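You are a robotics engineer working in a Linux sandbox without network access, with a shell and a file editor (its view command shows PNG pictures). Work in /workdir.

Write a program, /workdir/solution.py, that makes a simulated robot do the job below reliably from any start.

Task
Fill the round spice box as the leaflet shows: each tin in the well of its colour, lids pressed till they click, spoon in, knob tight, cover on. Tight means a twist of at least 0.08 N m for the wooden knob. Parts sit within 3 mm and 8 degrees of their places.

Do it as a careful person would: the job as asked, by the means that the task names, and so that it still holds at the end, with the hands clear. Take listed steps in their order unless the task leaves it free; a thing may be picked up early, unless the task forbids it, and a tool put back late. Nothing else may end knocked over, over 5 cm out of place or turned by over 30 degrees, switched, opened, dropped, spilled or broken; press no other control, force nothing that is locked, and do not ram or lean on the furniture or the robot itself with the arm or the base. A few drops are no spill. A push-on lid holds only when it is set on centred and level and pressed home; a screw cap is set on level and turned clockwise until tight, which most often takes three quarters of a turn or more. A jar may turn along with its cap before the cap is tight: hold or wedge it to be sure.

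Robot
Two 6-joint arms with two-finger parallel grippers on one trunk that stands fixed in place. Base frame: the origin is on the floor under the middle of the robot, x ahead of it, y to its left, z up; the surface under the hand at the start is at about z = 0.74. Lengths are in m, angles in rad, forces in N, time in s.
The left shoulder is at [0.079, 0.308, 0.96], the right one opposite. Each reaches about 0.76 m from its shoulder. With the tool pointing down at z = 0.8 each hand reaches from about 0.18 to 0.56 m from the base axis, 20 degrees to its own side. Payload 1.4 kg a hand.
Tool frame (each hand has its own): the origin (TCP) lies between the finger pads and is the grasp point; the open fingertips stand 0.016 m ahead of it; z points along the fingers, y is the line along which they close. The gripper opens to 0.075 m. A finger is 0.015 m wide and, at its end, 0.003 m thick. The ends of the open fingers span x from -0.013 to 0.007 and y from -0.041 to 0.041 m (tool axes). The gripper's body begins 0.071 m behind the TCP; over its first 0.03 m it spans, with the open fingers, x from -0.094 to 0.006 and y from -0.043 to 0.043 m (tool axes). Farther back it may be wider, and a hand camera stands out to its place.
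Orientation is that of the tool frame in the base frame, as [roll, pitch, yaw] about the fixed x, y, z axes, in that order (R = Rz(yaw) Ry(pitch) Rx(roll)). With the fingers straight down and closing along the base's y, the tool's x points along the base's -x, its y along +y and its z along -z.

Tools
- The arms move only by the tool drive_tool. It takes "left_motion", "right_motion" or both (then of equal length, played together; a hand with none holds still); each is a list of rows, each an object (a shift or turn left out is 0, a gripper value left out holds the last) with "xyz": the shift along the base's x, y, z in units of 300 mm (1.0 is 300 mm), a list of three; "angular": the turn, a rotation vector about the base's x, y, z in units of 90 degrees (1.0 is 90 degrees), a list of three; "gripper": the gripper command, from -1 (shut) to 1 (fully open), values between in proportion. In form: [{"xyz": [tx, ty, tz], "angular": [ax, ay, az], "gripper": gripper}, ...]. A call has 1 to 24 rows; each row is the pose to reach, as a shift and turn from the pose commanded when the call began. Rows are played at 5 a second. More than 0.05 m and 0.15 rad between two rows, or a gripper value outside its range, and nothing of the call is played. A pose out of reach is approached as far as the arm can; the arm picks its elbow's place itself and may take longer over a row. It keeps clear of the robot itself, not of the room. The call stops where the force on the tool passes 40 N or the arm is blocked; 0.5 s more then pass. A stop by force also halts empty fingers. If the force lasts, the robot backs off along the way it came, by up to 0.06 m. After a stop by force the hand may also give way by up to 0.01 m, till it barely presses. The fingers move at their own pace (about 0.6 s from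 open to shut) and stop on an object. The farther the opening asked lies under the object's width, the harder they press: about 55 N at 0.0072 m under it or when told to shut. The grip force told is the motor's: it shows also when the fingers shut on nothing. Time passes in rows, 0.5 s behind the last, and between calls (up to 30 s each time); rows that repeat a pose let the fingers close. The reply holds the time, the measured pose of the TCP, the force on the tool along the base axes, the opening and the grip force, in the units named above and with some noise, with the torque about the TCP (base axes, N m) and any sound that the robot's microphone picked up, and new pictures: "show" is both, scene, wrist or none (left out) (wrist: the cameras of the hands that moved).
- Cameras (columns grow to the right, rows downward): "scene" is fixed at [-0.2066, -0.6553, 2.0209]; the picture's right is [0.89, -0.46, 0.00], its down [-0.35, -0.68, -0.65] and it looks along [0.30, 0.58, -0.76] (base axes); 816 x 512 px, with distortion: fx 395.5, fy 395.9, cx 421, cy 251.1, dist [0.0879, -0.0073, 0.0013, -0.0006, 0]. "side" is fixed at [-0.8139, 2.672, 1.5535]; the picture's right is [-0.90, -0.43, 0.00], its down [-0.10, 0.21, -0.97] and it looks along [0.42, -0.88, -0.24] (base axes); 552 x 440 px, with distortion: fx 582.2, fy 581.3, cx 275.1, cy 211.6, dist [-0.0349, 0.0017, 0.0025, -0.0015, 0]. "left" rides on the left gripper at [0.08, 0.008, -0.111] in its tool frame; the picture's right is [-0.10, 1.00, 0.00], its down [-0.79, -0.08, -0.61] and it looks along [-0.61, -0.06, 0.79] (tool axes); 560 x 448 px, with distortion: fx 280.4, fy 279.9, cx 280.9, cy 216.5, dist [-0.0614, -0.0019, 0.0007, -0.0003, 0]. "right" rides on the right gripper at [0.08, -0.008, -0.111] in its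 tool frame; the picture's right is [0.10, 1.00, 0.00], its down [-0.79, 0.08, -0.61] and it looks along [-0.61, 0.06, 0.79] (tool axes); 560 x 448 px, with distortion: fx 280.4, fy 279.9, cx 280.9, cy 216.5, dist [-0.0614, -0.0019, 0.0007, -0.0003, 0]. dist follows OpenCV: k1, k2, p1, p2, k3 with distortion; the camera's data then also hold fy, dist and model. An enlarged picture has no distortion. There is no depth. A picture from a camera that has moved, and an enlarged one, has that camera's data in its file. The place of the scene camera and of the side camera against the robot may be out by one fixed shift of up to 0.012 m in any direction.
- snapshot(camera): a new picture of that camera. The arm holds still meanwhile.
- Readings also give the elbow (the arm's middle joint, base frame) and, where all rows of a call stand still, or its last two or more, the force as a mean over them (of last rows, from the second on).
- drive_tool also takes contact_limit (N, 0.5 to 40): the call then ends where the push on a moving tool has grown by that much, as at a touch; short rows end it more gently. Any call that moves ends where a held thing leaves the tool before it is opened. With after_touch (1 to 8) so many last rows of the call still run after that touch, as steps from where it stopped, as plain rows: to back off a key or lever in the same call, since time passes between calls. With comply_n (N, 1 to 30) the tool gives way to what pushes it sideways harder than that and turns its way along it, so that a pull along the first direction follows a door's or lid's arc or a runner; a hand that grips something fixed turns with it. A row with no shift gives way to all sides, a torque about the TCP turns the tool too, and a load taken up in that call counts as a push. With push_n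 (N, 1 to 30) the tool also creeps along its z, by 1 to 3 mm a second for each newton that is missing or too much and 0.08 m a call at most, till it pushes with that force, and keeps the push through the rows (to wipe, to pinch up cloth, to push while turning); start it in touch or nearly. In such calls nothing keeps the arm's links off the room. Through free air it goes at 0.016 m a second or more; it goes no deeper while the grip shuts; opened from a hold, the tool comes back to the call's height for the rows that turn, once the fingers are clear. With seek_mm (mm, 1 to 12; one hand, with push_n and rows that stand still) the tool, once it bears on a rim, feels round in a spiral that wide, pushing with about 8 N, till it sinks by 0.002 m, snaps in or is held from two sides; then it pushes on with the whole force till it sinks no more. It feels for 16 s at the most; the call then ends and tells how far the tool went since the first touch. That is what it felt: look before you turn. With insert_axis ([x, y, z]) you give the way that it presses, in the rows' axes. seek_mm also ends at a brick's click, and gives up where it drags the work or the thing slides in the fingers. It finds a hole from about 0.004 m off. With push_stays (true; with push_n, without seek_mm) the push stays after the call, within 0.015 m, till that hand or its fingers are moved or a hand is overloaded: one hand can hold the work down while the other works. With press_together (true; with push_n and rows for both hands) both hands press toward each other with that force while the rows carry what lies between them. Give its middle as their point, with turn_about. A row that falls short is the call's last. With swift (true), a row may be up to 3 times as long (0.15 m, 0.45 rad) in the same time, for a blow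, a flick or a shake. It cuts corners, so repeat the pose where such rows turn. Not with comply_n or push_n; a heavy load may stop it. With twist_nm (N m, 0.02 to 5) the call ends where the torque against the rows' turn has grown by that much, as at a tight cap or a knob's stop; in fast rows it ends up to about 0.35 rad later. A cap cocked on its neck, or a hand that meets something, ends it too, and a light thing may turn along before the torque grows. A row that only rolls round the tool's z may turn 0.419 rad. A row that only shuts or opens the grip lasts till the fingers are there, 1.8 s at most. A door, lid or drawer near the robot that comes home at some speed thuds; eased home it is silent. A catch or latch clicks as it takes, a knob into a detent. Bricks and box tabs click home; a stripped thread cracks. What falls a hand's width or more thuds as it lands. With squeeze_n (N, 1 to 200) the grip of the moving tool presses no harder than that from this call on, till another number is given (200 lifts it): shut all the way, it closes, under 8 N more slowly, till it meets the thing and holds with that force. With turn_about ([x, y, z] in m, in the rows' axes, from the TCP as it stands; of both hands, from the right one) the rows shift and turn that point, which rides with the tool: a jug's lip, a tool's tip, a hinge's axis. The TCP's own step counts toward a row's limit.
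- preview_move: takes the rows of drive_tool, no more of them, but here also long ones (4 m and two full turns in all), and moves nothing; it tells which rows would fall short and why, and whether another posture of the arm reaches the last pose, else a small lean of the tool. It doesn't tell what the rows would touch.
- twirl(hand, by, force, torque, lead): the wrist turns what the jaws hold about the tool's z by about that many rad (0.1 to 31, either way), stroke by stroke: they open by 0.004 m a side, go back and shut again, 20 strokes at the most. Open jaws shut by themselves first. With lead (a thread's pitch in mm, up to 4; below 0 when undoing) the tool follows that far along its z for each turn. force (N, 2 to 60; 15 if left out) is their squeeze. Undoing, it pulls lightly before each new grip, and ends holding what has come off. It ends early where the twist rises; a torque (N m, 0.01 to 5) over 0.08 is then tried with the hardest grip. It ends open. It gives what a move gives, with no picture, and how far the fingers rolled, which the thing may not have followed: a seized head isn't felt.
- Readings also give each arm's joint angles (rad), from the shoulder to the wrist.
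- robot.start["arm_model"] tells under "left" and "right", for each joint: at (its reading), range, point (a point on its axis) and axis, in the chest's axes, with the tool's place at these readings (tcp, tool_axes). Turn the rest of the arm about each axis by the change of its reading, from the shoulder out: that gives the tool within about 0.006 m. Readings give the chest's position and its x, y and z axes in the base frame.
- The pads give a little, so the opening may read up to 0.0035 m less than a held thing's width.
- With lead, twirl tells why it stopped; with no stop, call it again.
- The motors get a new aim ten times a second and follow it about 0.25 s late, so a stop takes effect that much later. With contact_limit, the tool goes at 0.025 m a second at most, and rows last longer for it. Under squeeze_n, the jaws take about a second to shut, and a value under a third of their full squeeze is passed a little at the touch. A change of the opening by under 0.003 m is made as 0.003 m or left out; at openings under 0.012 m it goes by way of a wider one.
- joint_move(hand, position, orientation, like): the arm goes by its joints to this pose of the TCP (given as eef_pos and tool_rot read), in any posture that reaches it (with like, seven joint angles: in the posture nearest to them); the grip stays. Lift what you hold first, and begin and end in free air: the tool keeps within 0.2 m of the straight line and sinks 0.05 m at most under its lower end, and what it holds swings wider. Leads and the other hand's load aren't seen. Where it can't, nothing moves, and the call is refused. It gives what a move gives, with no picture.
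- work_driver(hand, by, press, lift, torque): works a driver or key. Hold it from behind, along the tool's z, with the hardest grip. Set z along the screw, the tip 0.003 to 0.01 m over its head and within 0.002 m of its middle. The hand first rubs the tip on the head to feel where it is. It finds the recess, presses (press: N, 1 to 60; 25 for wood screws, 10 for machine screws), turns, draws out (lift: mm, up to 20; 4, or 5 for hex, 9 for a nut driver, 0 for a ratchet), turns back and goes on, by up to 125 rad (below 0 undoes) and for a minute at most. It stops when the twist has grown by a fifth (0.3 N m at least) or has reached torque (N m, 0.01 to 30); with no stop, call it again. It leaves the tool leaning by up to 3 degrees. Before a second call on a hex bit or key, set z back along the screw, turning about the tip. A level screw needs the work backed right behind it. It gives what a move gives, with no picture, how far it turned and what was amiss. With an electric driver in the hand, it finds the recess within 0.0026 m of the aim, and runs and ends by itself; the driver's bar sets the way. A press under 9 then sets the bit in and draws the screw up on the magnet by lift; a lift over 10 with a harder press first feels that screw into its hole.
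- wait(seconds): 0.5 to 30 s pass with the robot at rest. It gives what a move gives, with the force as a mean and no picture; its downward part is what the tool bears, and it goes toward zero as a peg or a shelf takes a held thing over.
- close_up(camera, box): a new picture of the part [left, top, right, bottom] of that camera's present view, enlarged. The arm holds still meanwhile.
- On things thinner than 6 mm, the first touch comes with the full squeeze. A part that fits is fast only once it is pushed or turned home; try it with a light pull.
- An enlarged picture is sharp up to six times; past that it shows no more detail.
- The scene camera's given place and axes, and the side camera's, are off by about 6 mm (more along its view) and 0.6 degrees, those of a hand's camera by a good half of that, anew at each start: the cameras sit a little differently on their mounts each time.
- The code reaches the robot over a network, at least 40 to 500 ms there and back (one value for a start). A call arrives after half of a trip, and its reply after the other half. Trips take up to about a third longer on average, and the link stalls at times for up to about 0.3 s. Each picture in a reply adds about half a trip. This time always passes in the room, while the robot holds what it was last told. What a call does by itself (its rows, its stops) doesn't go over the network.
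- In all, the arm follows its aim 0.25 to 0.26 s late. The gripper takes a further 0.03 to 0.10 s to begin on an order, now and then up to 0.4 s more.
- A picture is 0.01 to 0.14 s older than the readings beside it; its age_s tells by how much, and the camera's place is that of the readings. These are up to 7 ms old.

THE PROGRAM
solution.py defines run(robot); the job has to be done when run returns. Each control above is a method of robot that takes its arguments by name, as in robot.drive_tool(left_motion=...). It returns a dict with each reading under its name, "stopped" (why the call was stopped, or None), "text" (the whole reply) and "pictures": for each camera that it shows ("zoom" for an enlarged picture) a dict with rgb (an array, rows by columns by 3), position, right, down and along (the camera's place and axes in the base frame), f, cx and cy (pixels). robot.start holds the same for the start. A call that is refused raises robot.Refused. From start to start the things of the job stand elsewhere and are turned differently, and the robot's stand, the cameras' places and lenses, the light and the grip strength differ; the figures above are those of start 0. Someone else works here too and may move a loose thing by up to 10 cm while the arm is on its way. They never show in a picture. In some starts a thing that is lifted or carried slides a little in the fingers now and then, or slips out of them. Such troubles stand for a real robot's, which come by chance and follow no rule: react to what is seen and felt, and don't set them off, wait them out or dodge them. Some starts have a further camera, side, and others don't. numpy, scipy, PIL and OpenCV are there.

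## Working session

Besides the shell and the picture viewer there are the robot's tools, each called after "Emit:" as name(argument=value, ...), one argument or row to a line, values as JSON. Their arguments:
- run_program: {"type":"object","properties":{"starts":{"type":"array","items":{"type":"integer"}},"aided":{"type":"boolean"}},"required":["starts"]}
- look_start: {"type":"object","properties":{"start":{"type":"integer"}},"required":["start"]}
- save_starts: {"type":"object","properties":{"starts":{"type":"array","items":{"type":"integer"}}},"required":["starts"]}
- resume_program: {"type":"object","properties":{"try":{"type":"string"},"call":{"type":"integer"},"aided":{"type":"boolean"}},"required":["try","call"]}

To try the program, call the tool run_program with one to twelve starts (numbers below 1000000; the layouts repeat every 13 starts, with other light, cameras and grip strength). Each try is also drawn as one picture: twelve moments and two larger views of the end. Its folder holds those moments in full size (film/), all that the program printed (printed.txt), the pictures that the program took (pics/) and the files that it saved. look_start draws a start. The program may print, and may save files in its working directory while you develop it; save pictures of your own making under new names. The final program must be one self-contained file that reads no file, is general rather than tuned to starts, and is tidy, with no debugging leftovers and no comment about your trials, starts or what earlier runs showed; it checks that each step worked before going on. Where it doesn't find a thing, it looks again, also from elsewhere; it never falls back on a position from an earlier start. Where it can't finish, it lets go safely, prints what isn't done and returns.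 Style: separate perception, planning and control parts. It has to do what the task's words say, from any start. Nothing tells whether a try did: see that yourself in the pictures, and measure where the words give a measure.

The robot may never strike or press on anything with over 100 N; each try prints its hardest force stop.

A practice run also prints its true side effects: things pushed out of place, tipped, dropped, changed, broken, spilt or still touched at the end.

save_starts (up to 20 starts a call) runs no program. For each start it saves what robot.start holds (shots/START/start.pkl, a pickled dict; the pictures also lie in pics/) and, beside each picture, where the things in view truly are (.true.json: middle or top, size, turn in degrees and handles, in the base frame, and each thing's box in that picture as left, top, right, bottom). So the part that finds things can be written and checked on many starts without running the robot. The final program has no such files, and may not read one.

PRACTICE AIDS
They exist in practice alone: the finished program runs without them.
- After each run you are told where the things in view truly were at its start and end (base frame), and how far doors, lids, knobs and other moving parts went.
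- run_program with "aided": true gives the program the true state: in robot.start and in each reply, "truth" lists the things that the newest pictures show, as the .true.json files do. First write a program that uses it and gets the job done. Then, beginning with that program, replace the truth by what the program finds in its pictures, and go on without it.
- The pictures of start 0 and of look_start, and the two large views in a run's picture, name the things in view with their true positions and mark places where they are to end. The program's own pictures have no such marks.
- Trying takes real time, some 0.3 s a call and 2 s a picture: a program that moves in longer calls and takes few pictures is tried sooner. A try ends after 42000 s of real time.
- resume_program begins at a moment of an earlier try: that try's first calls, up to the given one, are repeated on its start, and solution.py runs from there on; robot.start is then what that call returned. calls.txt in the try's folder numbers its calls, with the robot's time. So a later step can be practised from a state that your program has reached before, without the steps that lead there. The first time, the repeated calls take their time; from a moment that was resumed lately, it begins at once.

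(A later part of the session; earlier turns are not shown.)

View /workdir/v/sc0.png

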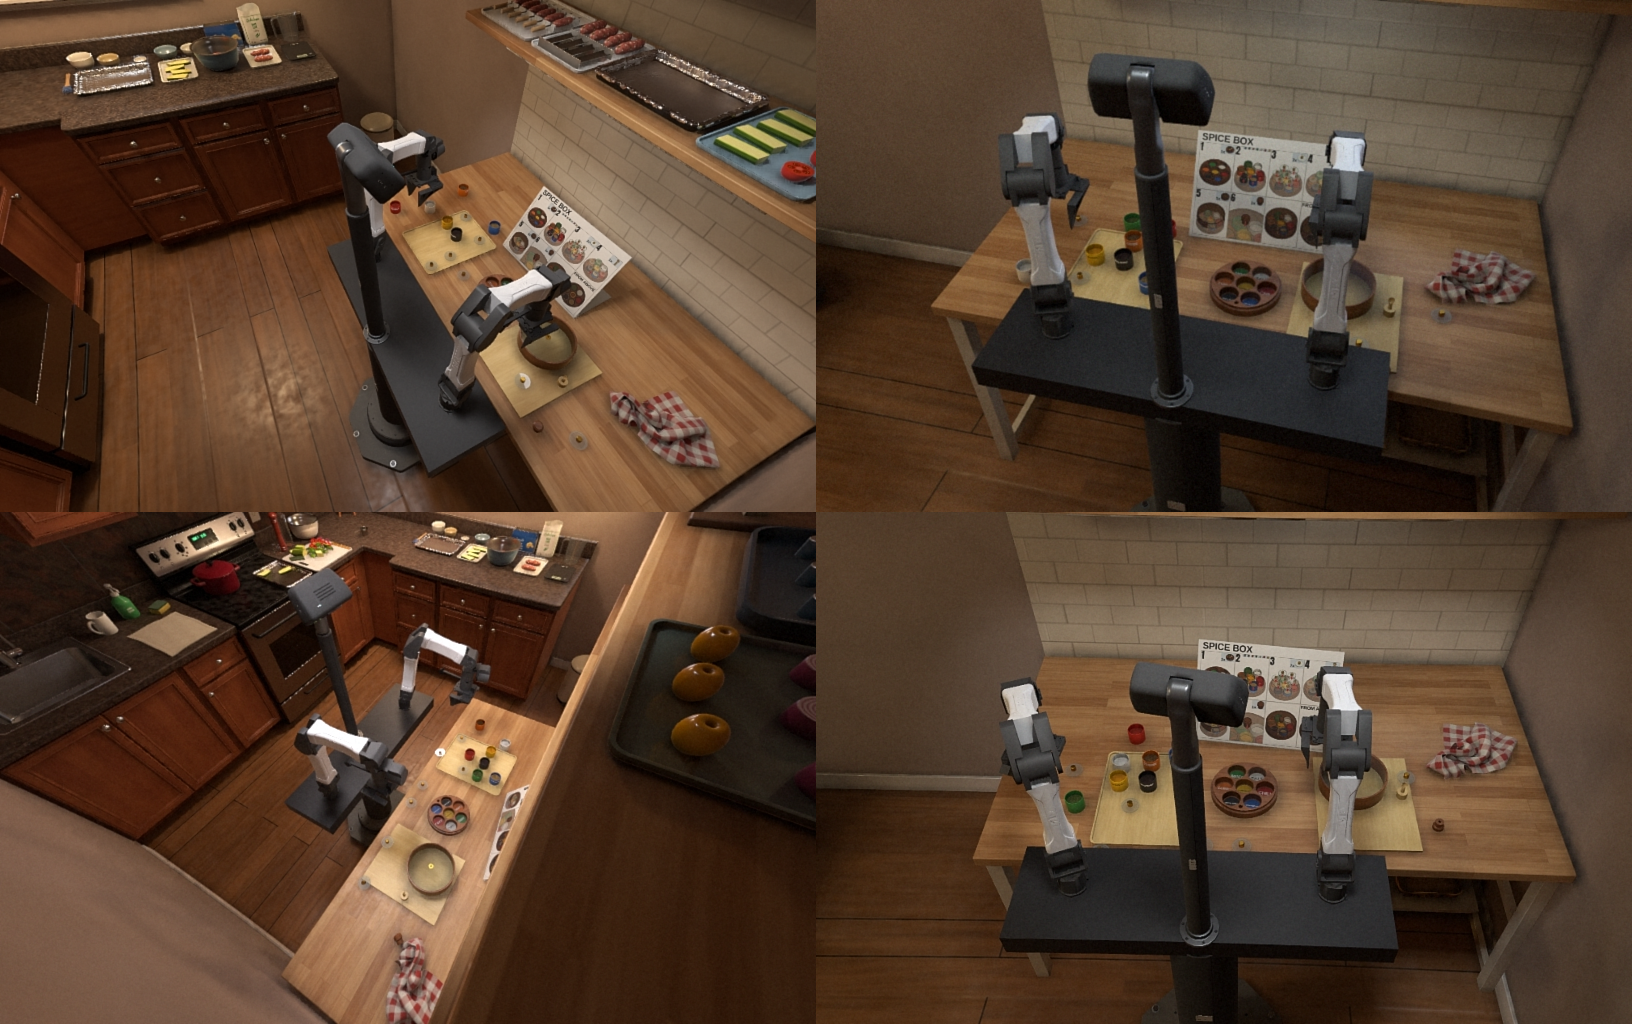

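View /workdir/v/sc1.png

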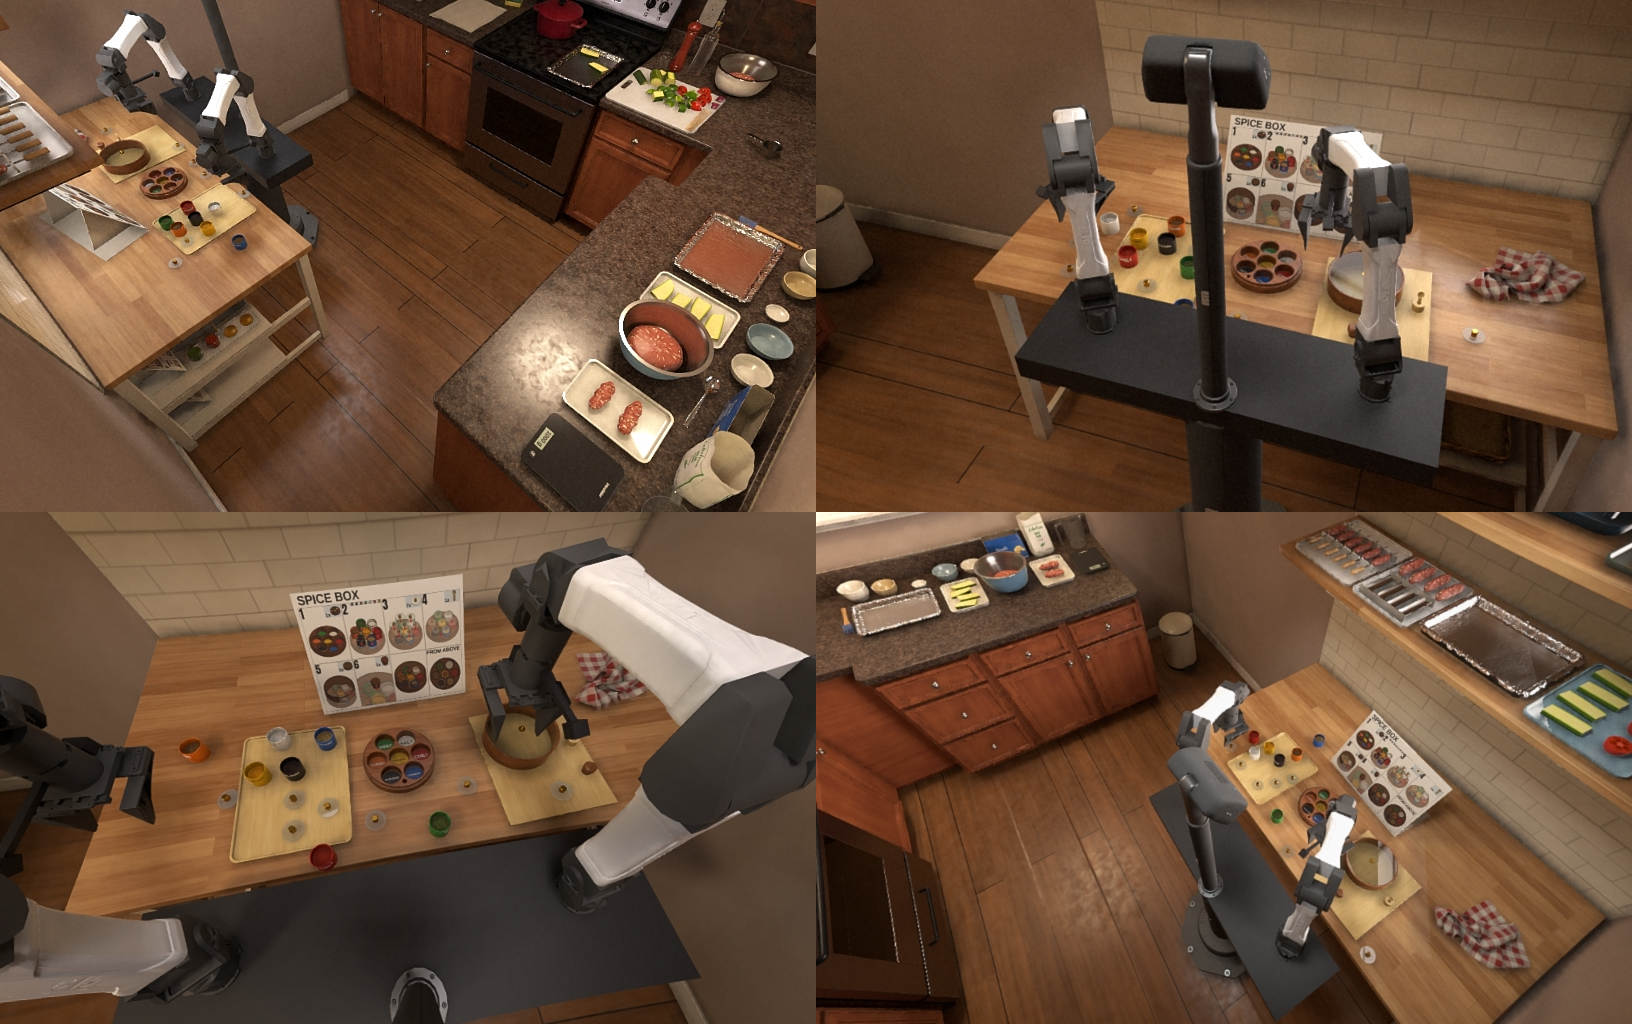

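```bash
cd /workdir; mkdir -p dev; cat > dev/base.py <<'EOF'
import numpy as np, pickle, cv2
from scipy.spatial.transform import Rotation as Rot
DOWN = np.diag([-1.0, 1.0, -1.0])
def rz(a): return Rot.from_rotvec([0,0,a]).as_matrix()
def ry(a): return Rot.from_rotvec([0,a,0]).as_matrix()
def rx(a): return Rot.from_rotvec([a,0,0]).as_matrix()
LOG=[]
class X:
    def __init__(s, robot):
        s.r=robot; s.last=robot.start
        s.cmd={h:s.pose(h) for h in ('left','right')}
        s.n=0
    def pose(s,h):
        return np.array(s.last[h+'_eef_pos']), Rot.from_euler('xyz',s.last[h+'_tool_rot']).as_matrix()
    def note(s,tag,rep):
        s.last=rep; LOG.append((tag,rep,{h:(v[0].copy(),v[1].copy()) for h,v in s.cmd.items()}))
        return rep
    def go(s,h,p,R=None,grip=None,step=0.045,hold=0,verbose=False,**kw):
        p0,R0=s.cmd[h]; p=np.array(p,float)
        R=R0 if R is None else R
        rv=Rot.from_matrix(R@R0.T).as_rotvec()
        n=int(max(1,np.ceil(np.linalg.norm(p-p0)/step),np.ceil(np.linalg.norm(rv)/0.14)))
        if n+hold>24:
            s.go(h,(p+p0)/2,Rot.from_rotvec(rv/2).as_matrix()@R0,grip,step)
            return s.go(h,p,R,grip,step,hold,verbose,**kw)
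        rows=[]
        for i in list(range(1,n+1))+[n]*hold:
            row={'xyz':list((p-p0)*i/n/0.3),'angular':list(rv*i/n/(np.pi/2))}
            if grip is not None: row['gripper']=grip
            rows.append(row)
        rep=s.r.drive_tool(**{h+'_motion':rows},**kw)
        s.cmd[h]=(p,R)
        s.note('go',rep)
        q,Q=s.pose(h)
        print('go',h,np.round(p,4),'err mm',np.round((q-p)*1e3,1),'deg',np.round(np.degrees(Rot.from_matrix(Q@R.T).as_rotvec()),1),'F',rep[h+'_contact_force'],'w',rep[h+'_gripper_width'],'t',rep['time_s'],rep['stopped'])
        if verbose: print(rep['text'])
        return rep
    def snap(s,c,tag='snap'):
        return s.note(tag,s.r.snapshot(camera=c))
    def zoom(s,c,box,tag='zoom'):
        return s.note(tag,s.r.close_up(camera=c,box=box))
    def save(s,name='log.pkl'):
        pickle.dump(LOG,open(name,'wb'))
EOF
cat dev/base.py > solution.py; cat >> solution.py <<'EOF'
def run(robot):
    x=X(robot)
    x.go('right',[0.45,-0.1,1.0],ry(-0.35)@DOWN,verbose=True)
    r=x.snap('right'); print(r['text']); print(r.keys())
    x.go('right',[0.50,-0.1,1.02],ry(-0.75)@DOWN)
    r=x.snap('right')
    r=x.zoom('right',[140,0,420,224]); print(r['text']); print({k:v for k,v in r['pictures']['zoom'].items() if k!='rgb'}, r['pictures']['zoom']['rgb'].shape)
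    r=x.zoom('right',[280,0,560,224])
    x.go('right',[0.43,-0.02,0.88],DOWN)
    r=x.snap('right')
    r=x.zoom('right',[140,0,420,224])
    x.go('right',[0.48,-0.25,0.90],DOWN)
    r=x.snap('right')
    x.go('right',[0.44,-0.38,0.86],DOWN)
    r=x.snap('right')
    r=x.zoom('right',[210,50,350,162])
    x.go('right',[0.31,-0.42,0.82],DOWN)
    r=x.snap('right')
    x.go('right',[0.31,-0.42,0.95],DOWN)
    x.go('left',[0.42,0.33,0.86],DOWN)
    r=x.snap('left')
    r=x.zoom('left',[140,0,420,224])
    x.save()
EOF
```

```text
(no output)
```

Emit:
run_program(
  starts=[0],
  aided=true,
)

```text
start 0: the program ran to its end; ended at 17 s after 20 calls; force stops 0; side effects: none; picture: runs/002_start0/film.png
truly, at the start (base frame, m): round spice box middle [0.454, -0.008, 0.755], turned -90.0 degrees; turmeric tin middle [0.458, 0.417, 0.765], turned -90.0 degrees; chili tin middle [0.293, 0.616, 0.761], turned -34.0 degrees; salt tin middle [0.438, 0.545, 0.761], turned 90.0 degrees; mint tin middle [0.264, -0.064, 0.761], turned -48.0 degrees; cumin tin middle [0.636, 0.578, 0.761], turned 43.0 degrees; mustard tin middle [0.458, 0.335, 0.765], turned -90.0 degrees; coriander tin middle [0.63, 0.299, 0.761], turned 61.0 degrees; spice spoon middle [0.439, -0.38, 0.777], turned -90.0 degrees; glazed box cover middle [0.479, -0.245, 0.779], turned -90.0 degrees; clear lid middle [0.557, 0.422, 0.755], turned -6.0 degrees; clear lid middle [0.381, 0.143, 0.751], turned 83.0 degrees; clear lid middle [0.381, 0.252, 0.755], turned 54.0 degrees; clear lid middle [0.539, 0.273, 0.755], turned 6.0 degrees; clear lid middle [0.286, 0.241, 0.755], turned -2.0 degrees; clear lid middle [0.37, -0.532, 0.751], turned 69.0 degrees
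truly, at the end (base frame, m): round spice box middle [0.454, -0.008, 0.755], turned -90.0 degrees; turmeric tin middle [0.458, 0.417, 0.765], turned -90.0 degrees; chili tin middle [0.293, 0.616, 0.761], turned -34.0 degrees; salt tin middle [0.438, 0.545, 0.761], turned 90.0 degrees; mint tin middle [0.264, -0.064, 0.761], turned -48.0 degrees; cumin tin middle [0.636, 0.578, 0.761], turned 43.0 degrees; mustard tin middle [0.458, 0.335, 0.765], turned -90.0 degrees; coriander tin middle [0.63, 0.299, 0.761], turned 61.0 degrees; spice spoon middle [0.439, -0.38, 0.777], turned -90.0 degrees; glazed box cover middle [0.479, -0.245, 0.779], turned -90.0 degrees; clear lid middle [0.557, 0.422, 0.755], turned -6.0 degrees; clear lid middle [0.381, 0.143, 0.751], turned 83.0 degrees; clear lid middle [0.381, 0.252, 0.755], turned 54.0 degrees; clear lid middle [0.539, 0.273, 0.755], turned 6.0 degrees; clear lid middle [0.286, 0.241, 0.755], turned -2.0 degrees; clear lid middle [0.37, -0.532, 0.751], turned 69.0 degrees
go right [ 0.45 -0.1   1.  ] err mm [-4.7  2.7  2.1] deg [ 1.1 -0.1  1.5] F [-7.5, -4.1, -4.1] w 0.0749 t 1.6 None
time_s: 1.6
left_eef_pos: [0.294, 0.4149, 0.9819]
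left_tool_rot: [3.135, -0.01, -3.129]
left_contact_force: [-0.2, -0.8, 0.4]
left_moment: [0.0, 0.0, 0.01]
left_gripper_width: 0.0749
left_gripper_force: 0.0
left_joint angles: [-0.387, 0.115, 0.0, 1.698, 1.335, 1.581, -0.375]
left_elbow: [0.107, 0.3191, 1.2221]
right_eef_pos: [0.4453, -0.0973, 1.0021]
right_tool_rot: [3.122, 0.352, -3.122]
right_contact_force: [-7.5, -4.1, -4.1]
right_moment: [0.06, 0.02, 0.06]
right_gripper_width: 0.0749
right_gripper_force: 0.1
right_joint angles: [0.494, 0.511, 0.0, 1.086, 1.218, 1.712, 0.449]
right_elbow: [0.1909, -0.229, 1.1899]
right joints allow a turn about the tool's z of: [1.571, -2.618]
chest position: [-0.0001, -0.0001, 0.96]
chest axes: [[1.0, 0.0, 0.0], [0.0, 1.0, 0.0], [0.0, 0.0, 1.0]]
taken
dict_keys(['stopped', 'text', 'taken', 'truth', 'pictures'])
go right [ 0.5  -0.1   1.02] err mm [ -7.1   1.  -10.6] deg [-0.1  3.4 -0.4] F [7.4, 3.1, 3.4] w 0.0749 t 3.4 None
1.86 times; it has an f, cx and cy of its own
{'position': array([ 0.3655, -0.105 ,  1.0421]), 'right': array([-0.0643,  0.996 , -0.0616]), 'down': array([0.1876, 0.0727, 0.9795]), 'along': array([ 0.9802,  0.0513, -0.1916]), 'f': 522.5, 'cx': 281.5, 'cy': 431.3, 'age_s': 0.119} (445, 560, 3)
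go right [ 0.43 -0.02  0.88] err mm [ 4.8 -3.3  2.1] deg [ 0.  -2.2  0.5] F [-8.9, -6.9, -2.9] w 0.0749 t 6.3 None
go right [ 0.48 -0.25  0.9 ] err mm [ -2.2  -3.9 -11.3] deg [-0.7  1.3 -1.9] F [-0.6, -1.0, -2.9] w 0.0749 t 8.8 None
go right [ 0.44 -0.38  0.86] err mm [-3.6 -2.8 -6. ] deg [ 0.1  2.  -1.6] F [9.0, -2.5, -1.3] w 0.0749 t 10.7 None
go right [ 0.31 -0.42  0.82] err mm [-8.2  1.8 -2. ] deg [ 0.6  2.7 -1.2] F [4.3, -1.0, -1.8] w 0.0749 t 12.8 None
go right [ 0.31 -0.42  0.95] err mm [ 8.4 -5.3 -5.5] deg [-1.  -1.5 -0.4] F [0.3, -0.2, -2.1] w 0.0749 t 14.5 None
go left [0.42 0.33 0.86] err mm [-7.8  0.3  2.8] deg [-0.   1.2 -0.9] F [-6.8, 0.8, -1.3] w 0.0749 t 16.2 None
```

```bash
cd /workdir; ls -R runs/002_start0 | head -60; cat runs/002_start0/calls.txt | cut -c1-200
```

```text
runs/002_start0:
calls.txt
film
film.png
log.pkl
pics
printed.txt
solution.py

runs/002_start0/film:
00_0s.png
01_0s.png
02_6s.png
03_6s.png
04_6s.png
05_6s.png
06_13s.png
07_13s.png
08_13s.png
09_13s.png
10_17s.png
11_17s.png

runs/002_start0/pics:
000_left.json
000_left.png
000_right.json
000_right.png
000_scene.json
000_scene.png
000_side.json
000_side.png
002_right.json
002_right.png
004_right.json
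004_right.png
005_zoom.json
005_zoom.png
006_zoom.json
006_zoom.png
009_right.json
009_right.png
010_zoom.json
010_zoom.png
012_right.json
012_right.png
014_right.json
014_right.png
015_zoom.json
015_zoom.png
018_right.json
018_right.png
021_left.json
021_left.png
022_zoom.json
022_zoom.png
1 1.6 s drive_tool
2 1.9 s snapshot
3 3.4 s drive_tool
4 3.6 s snapshot
5 4.0 s close_up
6 4.3 s close_up
7 6.3 s drive_tool
8 6.5 s snapshot
9 6.8 s close_up
10 8.8 s drive_tool
11 9.1 s snapshot
12 10.7 s drive_tool
13 10.9 s snapshot
14 11.2 s close_up
15 12.8 s drive_tool
16 13.1 s snapshot
17 14.5 s drive_tool
18 16.2 s drive_tool
19 16.4 s snapshot
20 16.7 s close_up
```

```bash
cd /workdir; cat > dev/mont.py <<'EOF'
import sys,cv2,numpy as np
def mont(ims,cols,out,size=None):
    ims=[cv2.imread(i) if isinstance(i,str) else i for i in ims]
    if size: ims=[cv2.resize(i,size,interpolation=cv2.INTER_AREA if size[0]<i.shape[1] else cv2.INTER_CUBIC) for i in ims]
    h=max(i.shape[0] for i in ims); w=max(i.shape[1] for i in ims)
    rows=(len(ims)+cols-1)//cols
    M=np.zeros((rows*h,cols*w,3),np.uint8)
    for k,i in enumerate(ims):
        M[(k//cols)*h:(k//cols)*h+i.shape[0],(k%cols)*w:(k%cols)*w+i.shape[1]]=i
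    cv2.imwrite(out,M)
if __name__=='__main__':
    mont(sys.argv[3:],int(sys.argv[1]),sys.argv[2])
EOF
P=runs/002_start0/pics; python3 dev/mont.py 3 v/a.png $P/002_right.png $P/004_right.png $P/005_zoom.png $P/006_zoom.png $P/009_right.png $P/010_zoom.png;  python3 dev/mont.py 3 v/b.png $P/012_right.png $P/014_right.png $P/015_zoom.png $P/018_right.png $P/021_left.png $P/022_zoom.png
```

```text
(no output)
```

View /workdir/v/a.png

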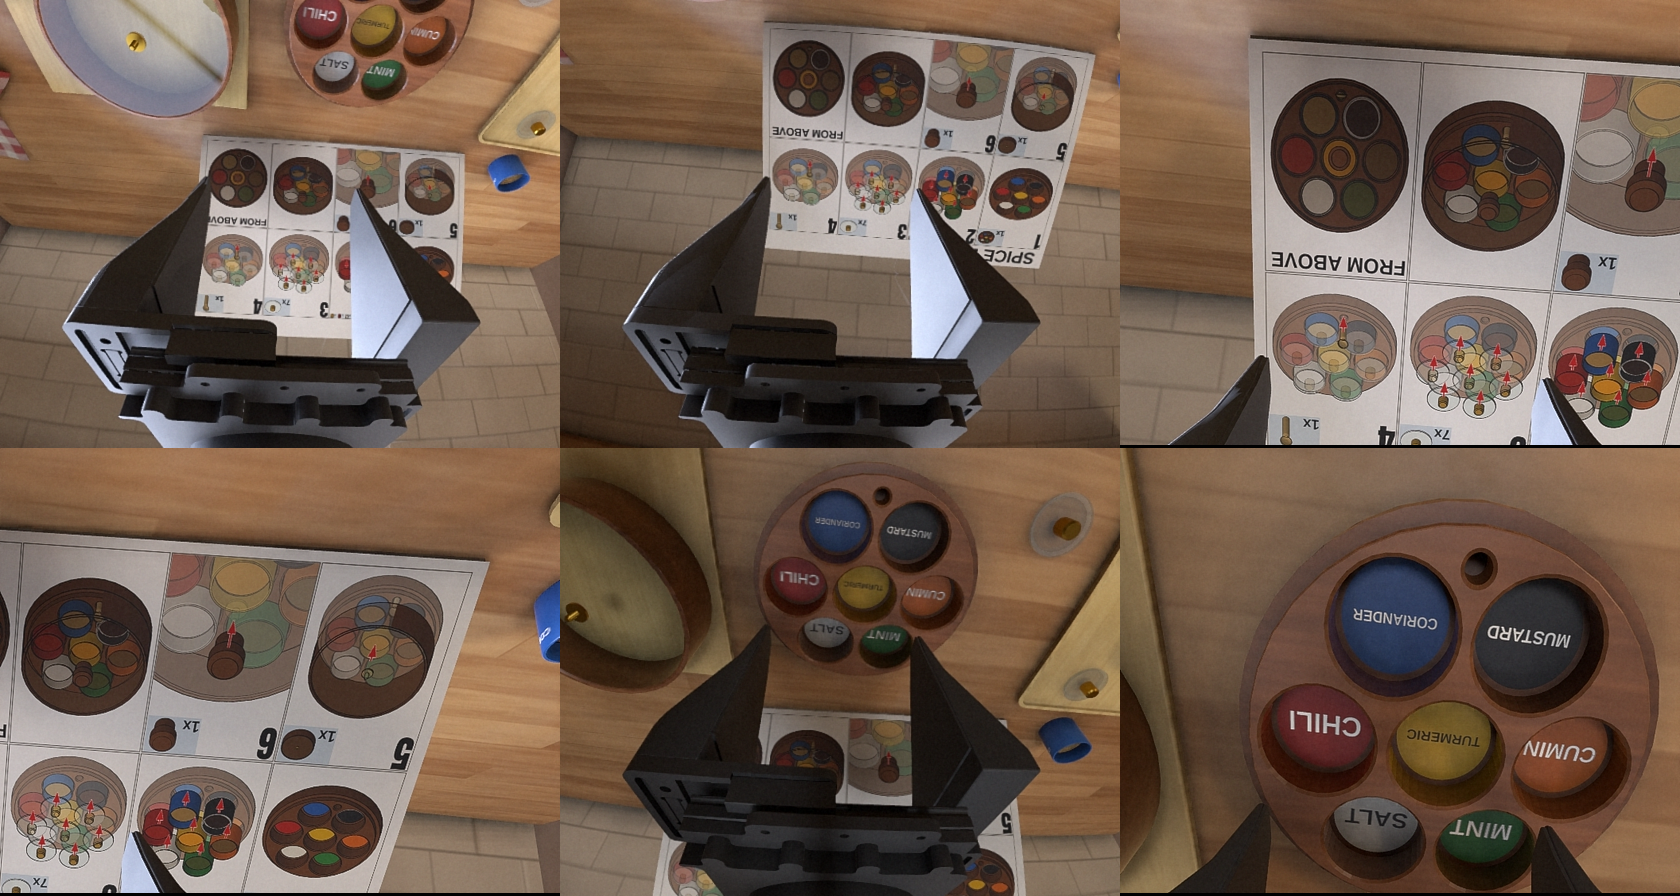

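View /workdir/v/b.png

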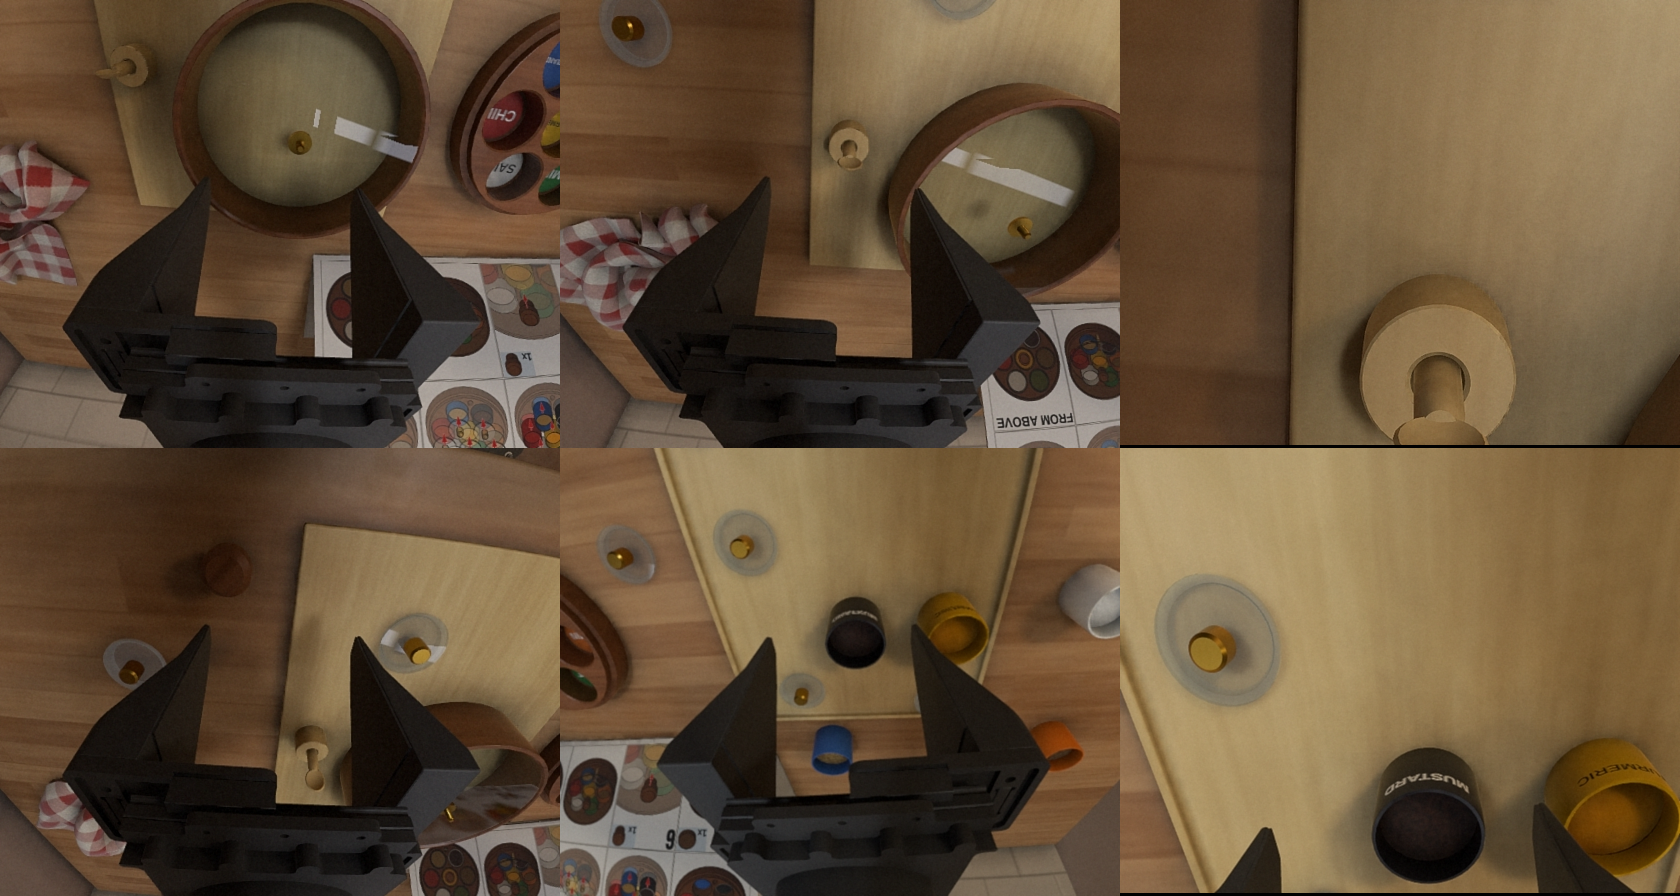

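```bash
cd /workdir; cat dev/base.py > solution.py; cat >> solution.py <<'EOF'
def proj(p,P):
    d=np.array(P)-p['position']; z=d@p['along']
    return np.array([p['cx']+p['f']*(d@p['right'])/z,p['cy']+p['f']*(d@p['down'])/z])
def aim(x,h,P,k,tag):
    r=x.snap(h,tag); p=r['pictures'][h]
    u=proj(p,P); w,hh=280/k,224/k
    cx=np.clip(u[0],w,560-w); cy=np.clip(u[1],hh,448-hh)
    x.zoom(h,[cx-w,cy-hh,cx+w,cy+hh],tag)
def run(robot):
    x=X(robot)
    x.go('right',[0.45,-0.1,1.0],ry(-0.35)@DOWN)
    x.go('right',[0.50,-0.1,1.02],ry(-0.75)@DOWN)
    for b in ([200,25,300,105],[280,35,380,115],[360,40,460,120],[430,50,530,130],[200,140,300,220],[270,140,370,220]):
        x.zoom('right',b,'leaf')
    # spoon from two sides
    x.go('right',[0.40,-0.38,0.90],DOWN)
    x.go('right',[0.43,-0.38,0.85],ry(-0.5)@DOWN)
    aim(x,'right',[0.439,-0.38,0.78],3,'spoon')
    x.go('right',[0.44,-0.385,0.85],rz(1.4)@ry(-0.5)@DOWN)
    aim(x,'right',[0.439,-0.38,0.78],3,'spoon')
    x.go('right',[0.46,-0.245,0.90],DOWN)
    x.go('right',[0.47,-0.245,0.85],ry(-0.5)@DOWN)
    aim(x,'right',[0.479,-0.245,0.80],4,'stud')
    x.go('right',[0.37,-0.532,0.87],ry(-0.5)@DOWN)
    x.go('right',[0.37,-0.532,0.785],ry(-0.5)@DOWN)
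    aim(x,'right',[0.37,-0.532,0.75],3,'lid')
    x.go('right',[0.37,-0.532,0.80],DOWN)
    aim(x,'right',[0.37,-0.532,0.75],3,'lid')
    x.go('right',[0.25,-0.45,0.83],DOWN)
    x.go('right',[0.25,-0.45,0.80],ry(-0.45)@DOWN)
    aim(x,'right',[0.26,-0.45,0.755],3,'knob')
    x.go('right',[0.25,-0.45,0.82],DOWN)
    aim(x,'right',[0.26,-0.45,0.755],3,'knob')
    x.go('right',[0.31,-0.42,0.95],DOWN)
    x.go('left',[0.438,0.545,0.87],DOWN)
    x.go('left',[0.438,0.545,0.81],DOWN)
    aim(x,'left',[0.438,0.545,0.765],2.5,'tin')
    x.go('left',[0.438,0.545,0.81],ry(-0.5)@DOWN)
    aim(x,'left',[0.438,0.545,0.765],2.5,'tin')
    x.zoom('side',[215,170,305,260],'side')
    x.save()
EOF
cat > dev/kin.py <<'EOF'
import numpy as np,pickle
from scipy.spatial.transform import Rotation as Rot
for s in range(13):
    st=pickle.load(open(f'shots/{s}/start.pkl','rb'))
    import json
    T=json.load(open(f'shots/{s}/pics/000_scene.true.json'))['things']
    print(s,st['chest position'],st['left_eef_pos'],st['right_eef_pos'],list(st['pictures']),[round(st['pictures'][h]['f']) for h in ('left','right')],st['pictures']['left']['dist'][0])
    out=[]
    for t in T:
        c=np.array(t['centre'][:2]); dl=np.linalg.norm(c-[0.06,0.3]); dr=np.linalg.norm(c-[0.06,-0.3])
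        n=t['name'].split()
        if 'round' in n or 'cover' in n or 'spoon' in n: out.append(f"{n[-1]}{np.round(c,2)} L{dl:.2f} R{dr:.2f} yaw{t['yaw']:.0f} z{t['foot_top_z'][0]}")
    print('    ','; '.join(out))
    print('    tins',[('L' if t['centre'][1]>0 else 'R')+'%.2f'%min(np.linalg.norm(np.array(t['centre'][:2])-[0.06,y]) for y in (0.3,-0.3)) for t in T if 'tin' in t['name']],'lids',[('L' if t['centre'][1]>0 else 'R')+'%.2f'%min(np.linalg.norm(np.array(t['centre'][:2])-[0.06,y]) for y in (0.3,-0.3))+('t%d'%t['tilt'] if t['tilt']>1 else '') for t in T if 'lid' in t['name']])
EOF
python3 dev/kin.py
```

```text
0 [-0.0001, -0.0001, 0.96] [0.294, 0.4149, 0.9819] [0.3063, -0.2482, 0.9608] ['scene', 'right', 'left', 'side'] [280, 280] -0.0614
     box[ 0.45 -0.01] L0.50 R0.49 yaw-90 z0.74; spoon[ 0.44 -0.38] L0.78 R0.39 yaw-90 z0.748; cover[ 0.48 -0.24] L0.69 R0.42 yaw-90 z0.748
    tins ['L0.41', 'L0.39', 'L0.45', 'R0.31', 'L0.64', 'L0.40', 'L0.57'] lids ['L0.51', 'L0.36', 'L0.32', 'L0.48', 'L0.23', 'R0.39']
1 [0.0001, -0.0, 0.9599] [0.2991, 0.3986, 0.9598] [0.3422, -0.2745, 0.9842] ['scene', 'right', 'left', 'side'] [280, 280] -0.0614
     box[ 0.39 -0.06] L0.49 R0.41 yaw-95 z0.74; spoon[ 0.39 -0.43] L0.80 R0.35 yaw-90 z0.748; cover[ 0.43 -0.3 ] L0.70 R0.37 yaw-90 z0.748
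    tins ['L0.35', 'L0.51', 'L0.33', 'L0.51', 'L0.43', 'L0.35', 'L0.30'] lids ['L0.28', 'L0.12t7', 'L0.28', 'L0.53', 'L0.22', 'R0.21']
2 [0.0, 0.0001, 0.96] [0.3051, 0.3843, 0.96] [0.2928, -0.2641, 1.0236] ['scene', 'right', 'left', 'side'] [280, 280] -0.0614
     box[ 0.53 -0.09] L0.61 R0.51 yaw-113 z0.74; spoon[ 0.54 -0.48] L0.92 R0.51 yaw-90 z0.748; cover[ 0.58 -0.34] L0.83 R0.52 yaw-90 z0.748
    tins ['L0.50', 'L0.42', 'L0.55', 'L0.52', 'L0.41', 'L0.50', 'L0.59'] lids ['L0.33', 'R0.34', 'R0.41', 'L0.29t7', 'L0.45', 'R0.31']
3 [0.0001, -0.0, 0.96] [0.2867, 0.4248, 0.96] [0.362, -0.2884, 0.9609] ['scene', 'right', 'left', 'side'] [280, 280] -0.0614
     box[ 0.45 -0.09] L0.55 R0.44 yaw-97 z0.74; spoon[ 0.44 -0.53] L0.91 R0.45 yaw-89 z0.748; cover[ 0.48 -0.39] L0.81 R0.43 yaw-89 z0.748
    tins ['L0.40', 'L0.59', 'L0.46', 'L0.33', 'L0.49', 'L0.41', 'L0.53'] lids ['L0.33', 'L0.17', 'L0.46', 'R0.29', 'L0.35', 'R0.20']
4 [0.0001, 0.0, 0.9601] [0.2692, 0.4509, 0.9588] [0.2921, -0.157, 0.9841] ['scene', 'right', 'left', 'side'] [280, 280] -0.0614
     box[0.44 0.02] L0.47 R0.49 yaw-87 z0.74; spoon[ 0.43 -0.36] L0.76 R0.38 yaw-91 z0.748; cover[ 0.47 -0.23] L0.67 R0.42 yaw-91 z0.748
    tins ['L0.41', 'L0.39', 'L0.31', 'L0.49', 'L0.48', 'L0.40', 'L0.43'] lids ['L0.59', 'R0.35', 'L0.49', 'L0.17t7', 'L0.30', 'R0.25']
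5 [0.0001, -0.0, 0.96] [0.264, 0.4639, 0.9589] [0.3047, -0.1312, 0.9892] ['scene', 'right', 'left', 'side'] [280, 280] -0.0614
     box[0.46 0.04] L0.48 R0.53 yaw-113 z0.74; spoon[ 0.43 -0.36] L0.76 R0.37 yaw-86 z0.748; cover[ 0.46 -0.22] L0.66 R0.41 yaw-86 z0.748
    tins ['L0.41', 'L0.33', 'L0.49', 'L0.33', 'L0.48', 'L0.40', 'L0.21'] lids ['L0.56t7', 'L0.44', 'L0.33', 'L0.24', 'L0.42', 'L0.32']
6 [0.0001, -0.0002, 0.9601] [0.2905, 0.421, 0.9609] [0.3123, -0.2412, 1.0175] ['scene', 'right', 'left', 'side'] [280, 280] -0.0614
     box[ 0.45 -0.03] L0.51 R0.47 yaw-87 z0.74; spoon[ 0.42 -0.49] L0.87 R0.41 yaw-87 z0.748; cover[ 0.46 -0.36] L0.77 R0.40 yaw-87 z0.748
    tins ['L0.40', 'L0.21', 'L0.50', 'R0.28', 'L0.53', 'L0.40', 'L0.50'] lids ['L0.33', 'L0.32', 'L0.36t7', 'L0.25', 'L0.34', 'R0.25']
7 [0.0001, -0.0, 0.9601] [0.2732, 0.4482, 0.9878] [0.3057, -0.126, 0.9615] ['scene', 'right', 'left', 'side'] [280, 280] -0.0614
     box[0.52 0.06] L0.52 R0.58 yaw-81 z0.74; spoon[ 0.48 -0.37] L0.79 R0.42 yaw-89 z0.748; cover[ 0.52 -0.23] L0.70 R0.46 yaw-89 z0.748
    tins ['L0.46', 'L0.47', 'L0.40', 'L0.33', 'L0.53', 'L0.45', 'L0.67'] lids ['L0.39', 'L0.37', 'L0.31', 'L0.45', 'L0.30', 'R0.36']
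8 [0.0, 0.0, 0.9599] [0.2736, 0.4491, 0.9901] [0.2847, -0.1728, 0.9922] ['scene', 'right', 'left', 'side'] [280, 280] -0.0614
     box[0.5  0.01] L0.53 R0.54 yaw-88 z0.74; spoon[ 0.49 -0.37] L0.80 R0.44 yaw-91 z0.748; cover[ 0.53 -0.24] L0.72 R0.48 yaw-91 z0.748
    tins ['L0.46', 'L0.39', 'L0.61', 'R0.38', 'L0.53', 'L0.45', 'L0.54'] lids ['L0.72', 'L0.64', 'L0.35t7', 'L0.34', 'L0.36', 'R0.48']
9 [-0.0001, -0.0, 0.9599] [0.1986, 0.5166, 1.025] [0.2677, -0.0424, 0.9893] ['scene', 'right', 'left', 'side'] [280, 280] -0.0614
     box[0.48 0.09] L0.47 R0.58 yaw-93 z0.74; spoon[ 0.49 -0.33] L0.76 R0.43 yaw-90 z0.748; cover[ 0.48 -0.16] L0.62 R0.45 yaw170 z0.748
    tins ['L0.48', 'L0.65', 'L0.53', 'L0.40', 'L0.68', 'L0.46', 'L0.54'] lids ['L0.33', 'L0.45', 'L0.52', 'L0.30', 'L0.28', 'R0.25']
10 [-0.0001, 0.0, 0.9598] [0.3158, 0.3499, 0.9585] [0.3166, -0.3336, 0.9886] ['scene', 'right', 'left', 'side'] [280, 280] -0.0614
     box[ 0.42 -0.04] L0.50 R0.44 yaw-84 z0.74; spoon[ 0.37 -0.5 ] L0.86 R0.37 yaw-92 z0.748; cover[ 0.42 -0.36] L0.75 R0.36 yaw-92 z0.748
    tins ['L0.35', 'L0.55', 'L0.62', 'R0.24', 'L0.27', 'L0.35', 'L0.44'] lids ['L0.43', 'L0.31', 'L0.31', 'R0.33', 'L0.22', 'R0.15']
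11 [0.0001, -0.0, 0.9599] [0.2777, 0.4417, 0.999] [0.301, -0.14, 0.9846] ['scene', 'right', 'left', 'side'] [280, 280] -0.0614
     box[ 0.46 -0.05] L0.53 R0.47 yaw-81 z0.74; spoon[ 0.41 -0.43] L0.81 R0.38 yaw-94 z0.748; cover[ 0.46 -0.3 ] L0.72 R0.40 yaw-94 z0.748
    tins ['L0.40', 'L0.36', 'L0.46', 'L0.64', 'L0.48', 'L0.40', 'L0.32'] lids ['L0.33', 'L0.41', 'L0.19t7', 'L0.31', 'L0.33', 'R0.32']
12 [-0.0, 0.0, 0.9601] [0.2937, 0.407, 0.9588] [0.3195, -0.2306, 0.9607] ['scene', 'right', 'left', 'side'] [280, 280] -0.0614
     box[ 0.42 -0.1 ] L0.53 R0.41 yaw-84 z0.74; spoon[ 0.39 -0.46] L0.83 R0.37 yaw-90 z0.748; cover[ 0.43 -0.33] L0.73 R0.37 yaw-90 z0.748
    tins ['L0.35', 'L0.27', 'L0.43', 'L0.57', 'L0.39', 'L0.35', 'L0.34'] lids ['L0.32', 'L0.35', 'L0.19', 'L0.31', 'L0.27', 'R0.34t15']
```

Emit:
run_program(
  starts=[0],
)

```text
start 0: the program ran to its end; ended at 37 s after 42 calls; force stops 0; side effects: none; picture: runs/003_start0/film.png
truly, at the start (base frame, m): round spice box middle [0.454, -0.008, 0.755], turned -90.0 degrees; turmeric tin middle [0.458, 0.417, 0.765], turned -90.0 degrees; chili tin middle [0.293, 0.616, 0.761], turned -34.0 degrees; salt tin middle [0.438, 0.545, 0.761], turned 90.0 degrees; mint tin middle [0.264, -0.064, 0.761], turned -48.0 degrees; cumin tin middle [0.636, 0.578, 0.761], turned 43.0 degrees; mustard tin middle [0.458, 0.335, 0.765], turned -90.0 degrees; coriander tin middle [0.63, 0.299, 0.761], turned 61.0 degrees; spice spoon middle [0.439, -0.38, 0.777], turned -90.0 degrees; glazed box cover middle [0.479, -0.245, 0.779], turned -90.0 degrees; clear lid middle [0.557, 0.422, 0.755], turned -6.0 degrees; clear lid middle [0.381, 0.143, 0.751], turned 83.0 degrees; clear lid middle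 [0.381, 0.252, 0.755], turned 54.0 degrees; clear lid middle [0.539, 0.273, 0.755], turned 6.0 degrees; clear lid middle [0.286, 0.241, 0.755], turned -2.0 degrees; clear lid middle [0.37, -0.532, 0.751], turned 69.0 degrees
truly, at the end (base frame, m): round spice box middle [0.454, -0.008, 0.755], turned -90.0 degrees; turmeric tin middle [0.458, 0.417, 0.765], turned -90.0 degrees; chili tin middle [0.293, 0.616, 0.761], turned -34.0 degrees; salt tin middle [0.438, 0.543, 0.761], turned 91.0 degrees; mint tin middle [0.264, -0.064, 0.761], turned -48.0 degrees; cumin tin middle [0.636, 0.578, 0.761], turned 43.0 degrees; mustard tin middle [0.458, 0.335, 0.765], turned -90.0 degrees; coriander tin middle [0.63, 0.299, 0.761], turned 61.0 degrees; spice spoon middle [0.439, -0.38, 0.777], turned -90.0 degrees; glazed box cover middle [0.479, -0.245, 0.779], turned -90.0 degrees; clear lid middle [0.557, 0.422, 0.755], turned -6.0 degrees; clear lid middle [0.381, 0.143, 0.751], turned 83.0 degrees; clear lid middle [0.381, 0.252, 0.755], turned 54.0 degrees; clear lid middle [0.539, 0.273, 0.755], turned 6.0 degrees; clear lid middle [0.286, 0.241, 0.755], turned -2.0 degrees; clear lid middle [0.37, -0.532, 0.751], turned 69.0 degrees
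go right [ 0.45 -0.1   1.  ] err mm [-4.7  2.7  2.1] deg [ 1.1 -0.1  1.5] F [-7.5, -4.1, -4.1] w 0.0749 t 1.6 None
go right [ 0.5  -0.1   1.02] err mm [-1.1  1.9 -7.6] deg [ 0.2  1.8 -0.3] F [7.3, 4.0, 3.7] w 0.0749 t 3.2 None
go right [ 0.4  -0.38  0.9 ] err mm [-2.3 -0.9  0.9] deg [-0.6 -0.9 -1.8] F [-7.6, 0.7, -1.4] w 0.0749 t 7.3 None
go right [ 0.43 -0.38  0.85] err mm [-6.7  2.1 -7.1] deg [ 0.1  3.  -0.3] F [6.3, -1.3, -1.7] w 0.0749 t 9.0 None
go right [ 0.44  -0.385  0.85 ] err mm [ 0.6 -0.4  3.6] deg [-0.7 -0.4 -2.1] F [-6.8, 3.4, -0.3] w 0.0749 t 12.3 None
go right [ 0.46  -0.245  0.9  ] err mm [ 3.5 -0.7  4.3] deg [ 1.1 -2.1  2.3] F [-8.4, -1.5, -0.7] w 0.0749 t 15.9 None
go right [ 0.47  -0.245  0.85 ] err mm [-16.2  -2.9 -13.2] deg [-0.2  5.3  0.6] F [6.3, 0.8, -1.8] w 0.0749 t 17.4 None
go right [ 0.37  -0.532  0.87 ] err mm [-0.3 -5.4  5.3] deg [-1.5 -0.8 -2.5] F [-4.1, 4.0, 0.1] w 0.0749 t 20.1 None
go right [ 0.37  -0.532  0.785] err mm [-9.6  4.1  3.1] deg [ 1.5  2.  -0.9] F [0.8, -0.8, 0.9] w 0.0749 t 21.2 None
go right [ 0.37  -0.532  0.8  ] err mm [10.3 -4.   3.5] deg [-0.6 -3.6  0.8] F [-6.2, 3.9, 1.8] w 0.0749 t 23.3 None
go right [ 0.25 -0.45  0.83] err mm [-4.   3.7 -2.3] deg [1.5 0.8 0.3] F [1.7, -3.0, -0.7] w 0.0749 t 25.5 None
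go right [ 0.25 -0.45  0.8 ] err mm [-10.1   5.4  -4.5] deg [ 1.1  3.4 -1.1] F [3.4, -1.9, -1.6] w 0.0749 t 27.0 None
go right [ 0.25 -0.45  0.82] err mm [ 6.4 -2.3 -1.1] deg [-0.2 -2.8  0.7] F [-3.5, 1.5, 0.6] w 0.0749 t 29.1 None
go right [ 0.31 -0.42  0.95] err mm [ 6.1 -1.8 -3.6] deg [-0.2 -2.1  0.8] F [-2.4, -0.1, -1.4] w 0.0749 t 31.3 None
go left [0.438 0.545 0.87 ] err mm [ 5.8 -0.5  2.5] deg [ 1.3 -1.2  0.7] F [-7.2, -4.1, -1.9] w 0.0749 t 33.0 None
go left [0.438 0.545 0.81 ] err mm [-0.2 -3.1 11.1] deg [0.4 0.3 0.4] F [-0.2, -0.8, 1.4] w 0.0749 t 34.2 None
go left [0.438 0.545 0.81 ] err mm [-12.3  -6.2 -12.9] deg [-1.6  4.2  0.9] F [5.5, 3.6, -2.2] w 0.0749 t 36.4 None
```

```bash
cd /workdir; P=runs/003_start0/pics; ls $P/*zoom.png; python3 - <<'EOF'
import sys,glob,cv2; sys.path.insert(0,'dev')
from mont import mont
f=sorted(glob.glob('runs/003_start0/pics/*zoom.png'))
ims=[cv2.rotate(cv2.imread(i),cv2.ROTATE_180) for i in f[:-1]]+[cv2.imread(f[-1])]
g=lambda i,k:(255*(i/255.)**k).astype('uint8')
mont([g(i,0.7) for i in ims[:6]],3,'v/a.png'); mont([g(i,0.75) for i in ims[6:12]],3,'v/b.png'); mont([g(i,0.75) for i in ims[12:]],2,'v/c.png')
EOF
```

```text
runs/003_start0/pics/003_zoom.png
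runs/003_start0/pics/004_zoom.png
runs/003_start0/pics/005_zoom.png
runs/003_start0/pics/006_zoom.png
runs/003_start0/pics/007_zoom.png
runs/003_start0/pics/008_zoom.png
runs/003_start0/pics/013_zoom.png
runs/003_start0/pics/017_zoom.png
runs/003_start0/pics/022_zoom.png
runs/003_start0/pics/026_zoom.png
runs/003_start0/pics/030_zoom.png
runs/003_start0/pics/034_zoom.png
runs/003_start0/pics/038_zoom.png
runs/003_start0/pics/044_zoom.png
runs/003_start0/pics/047_zoom.png
runs/003_start0/pics/048_zoom.png
```

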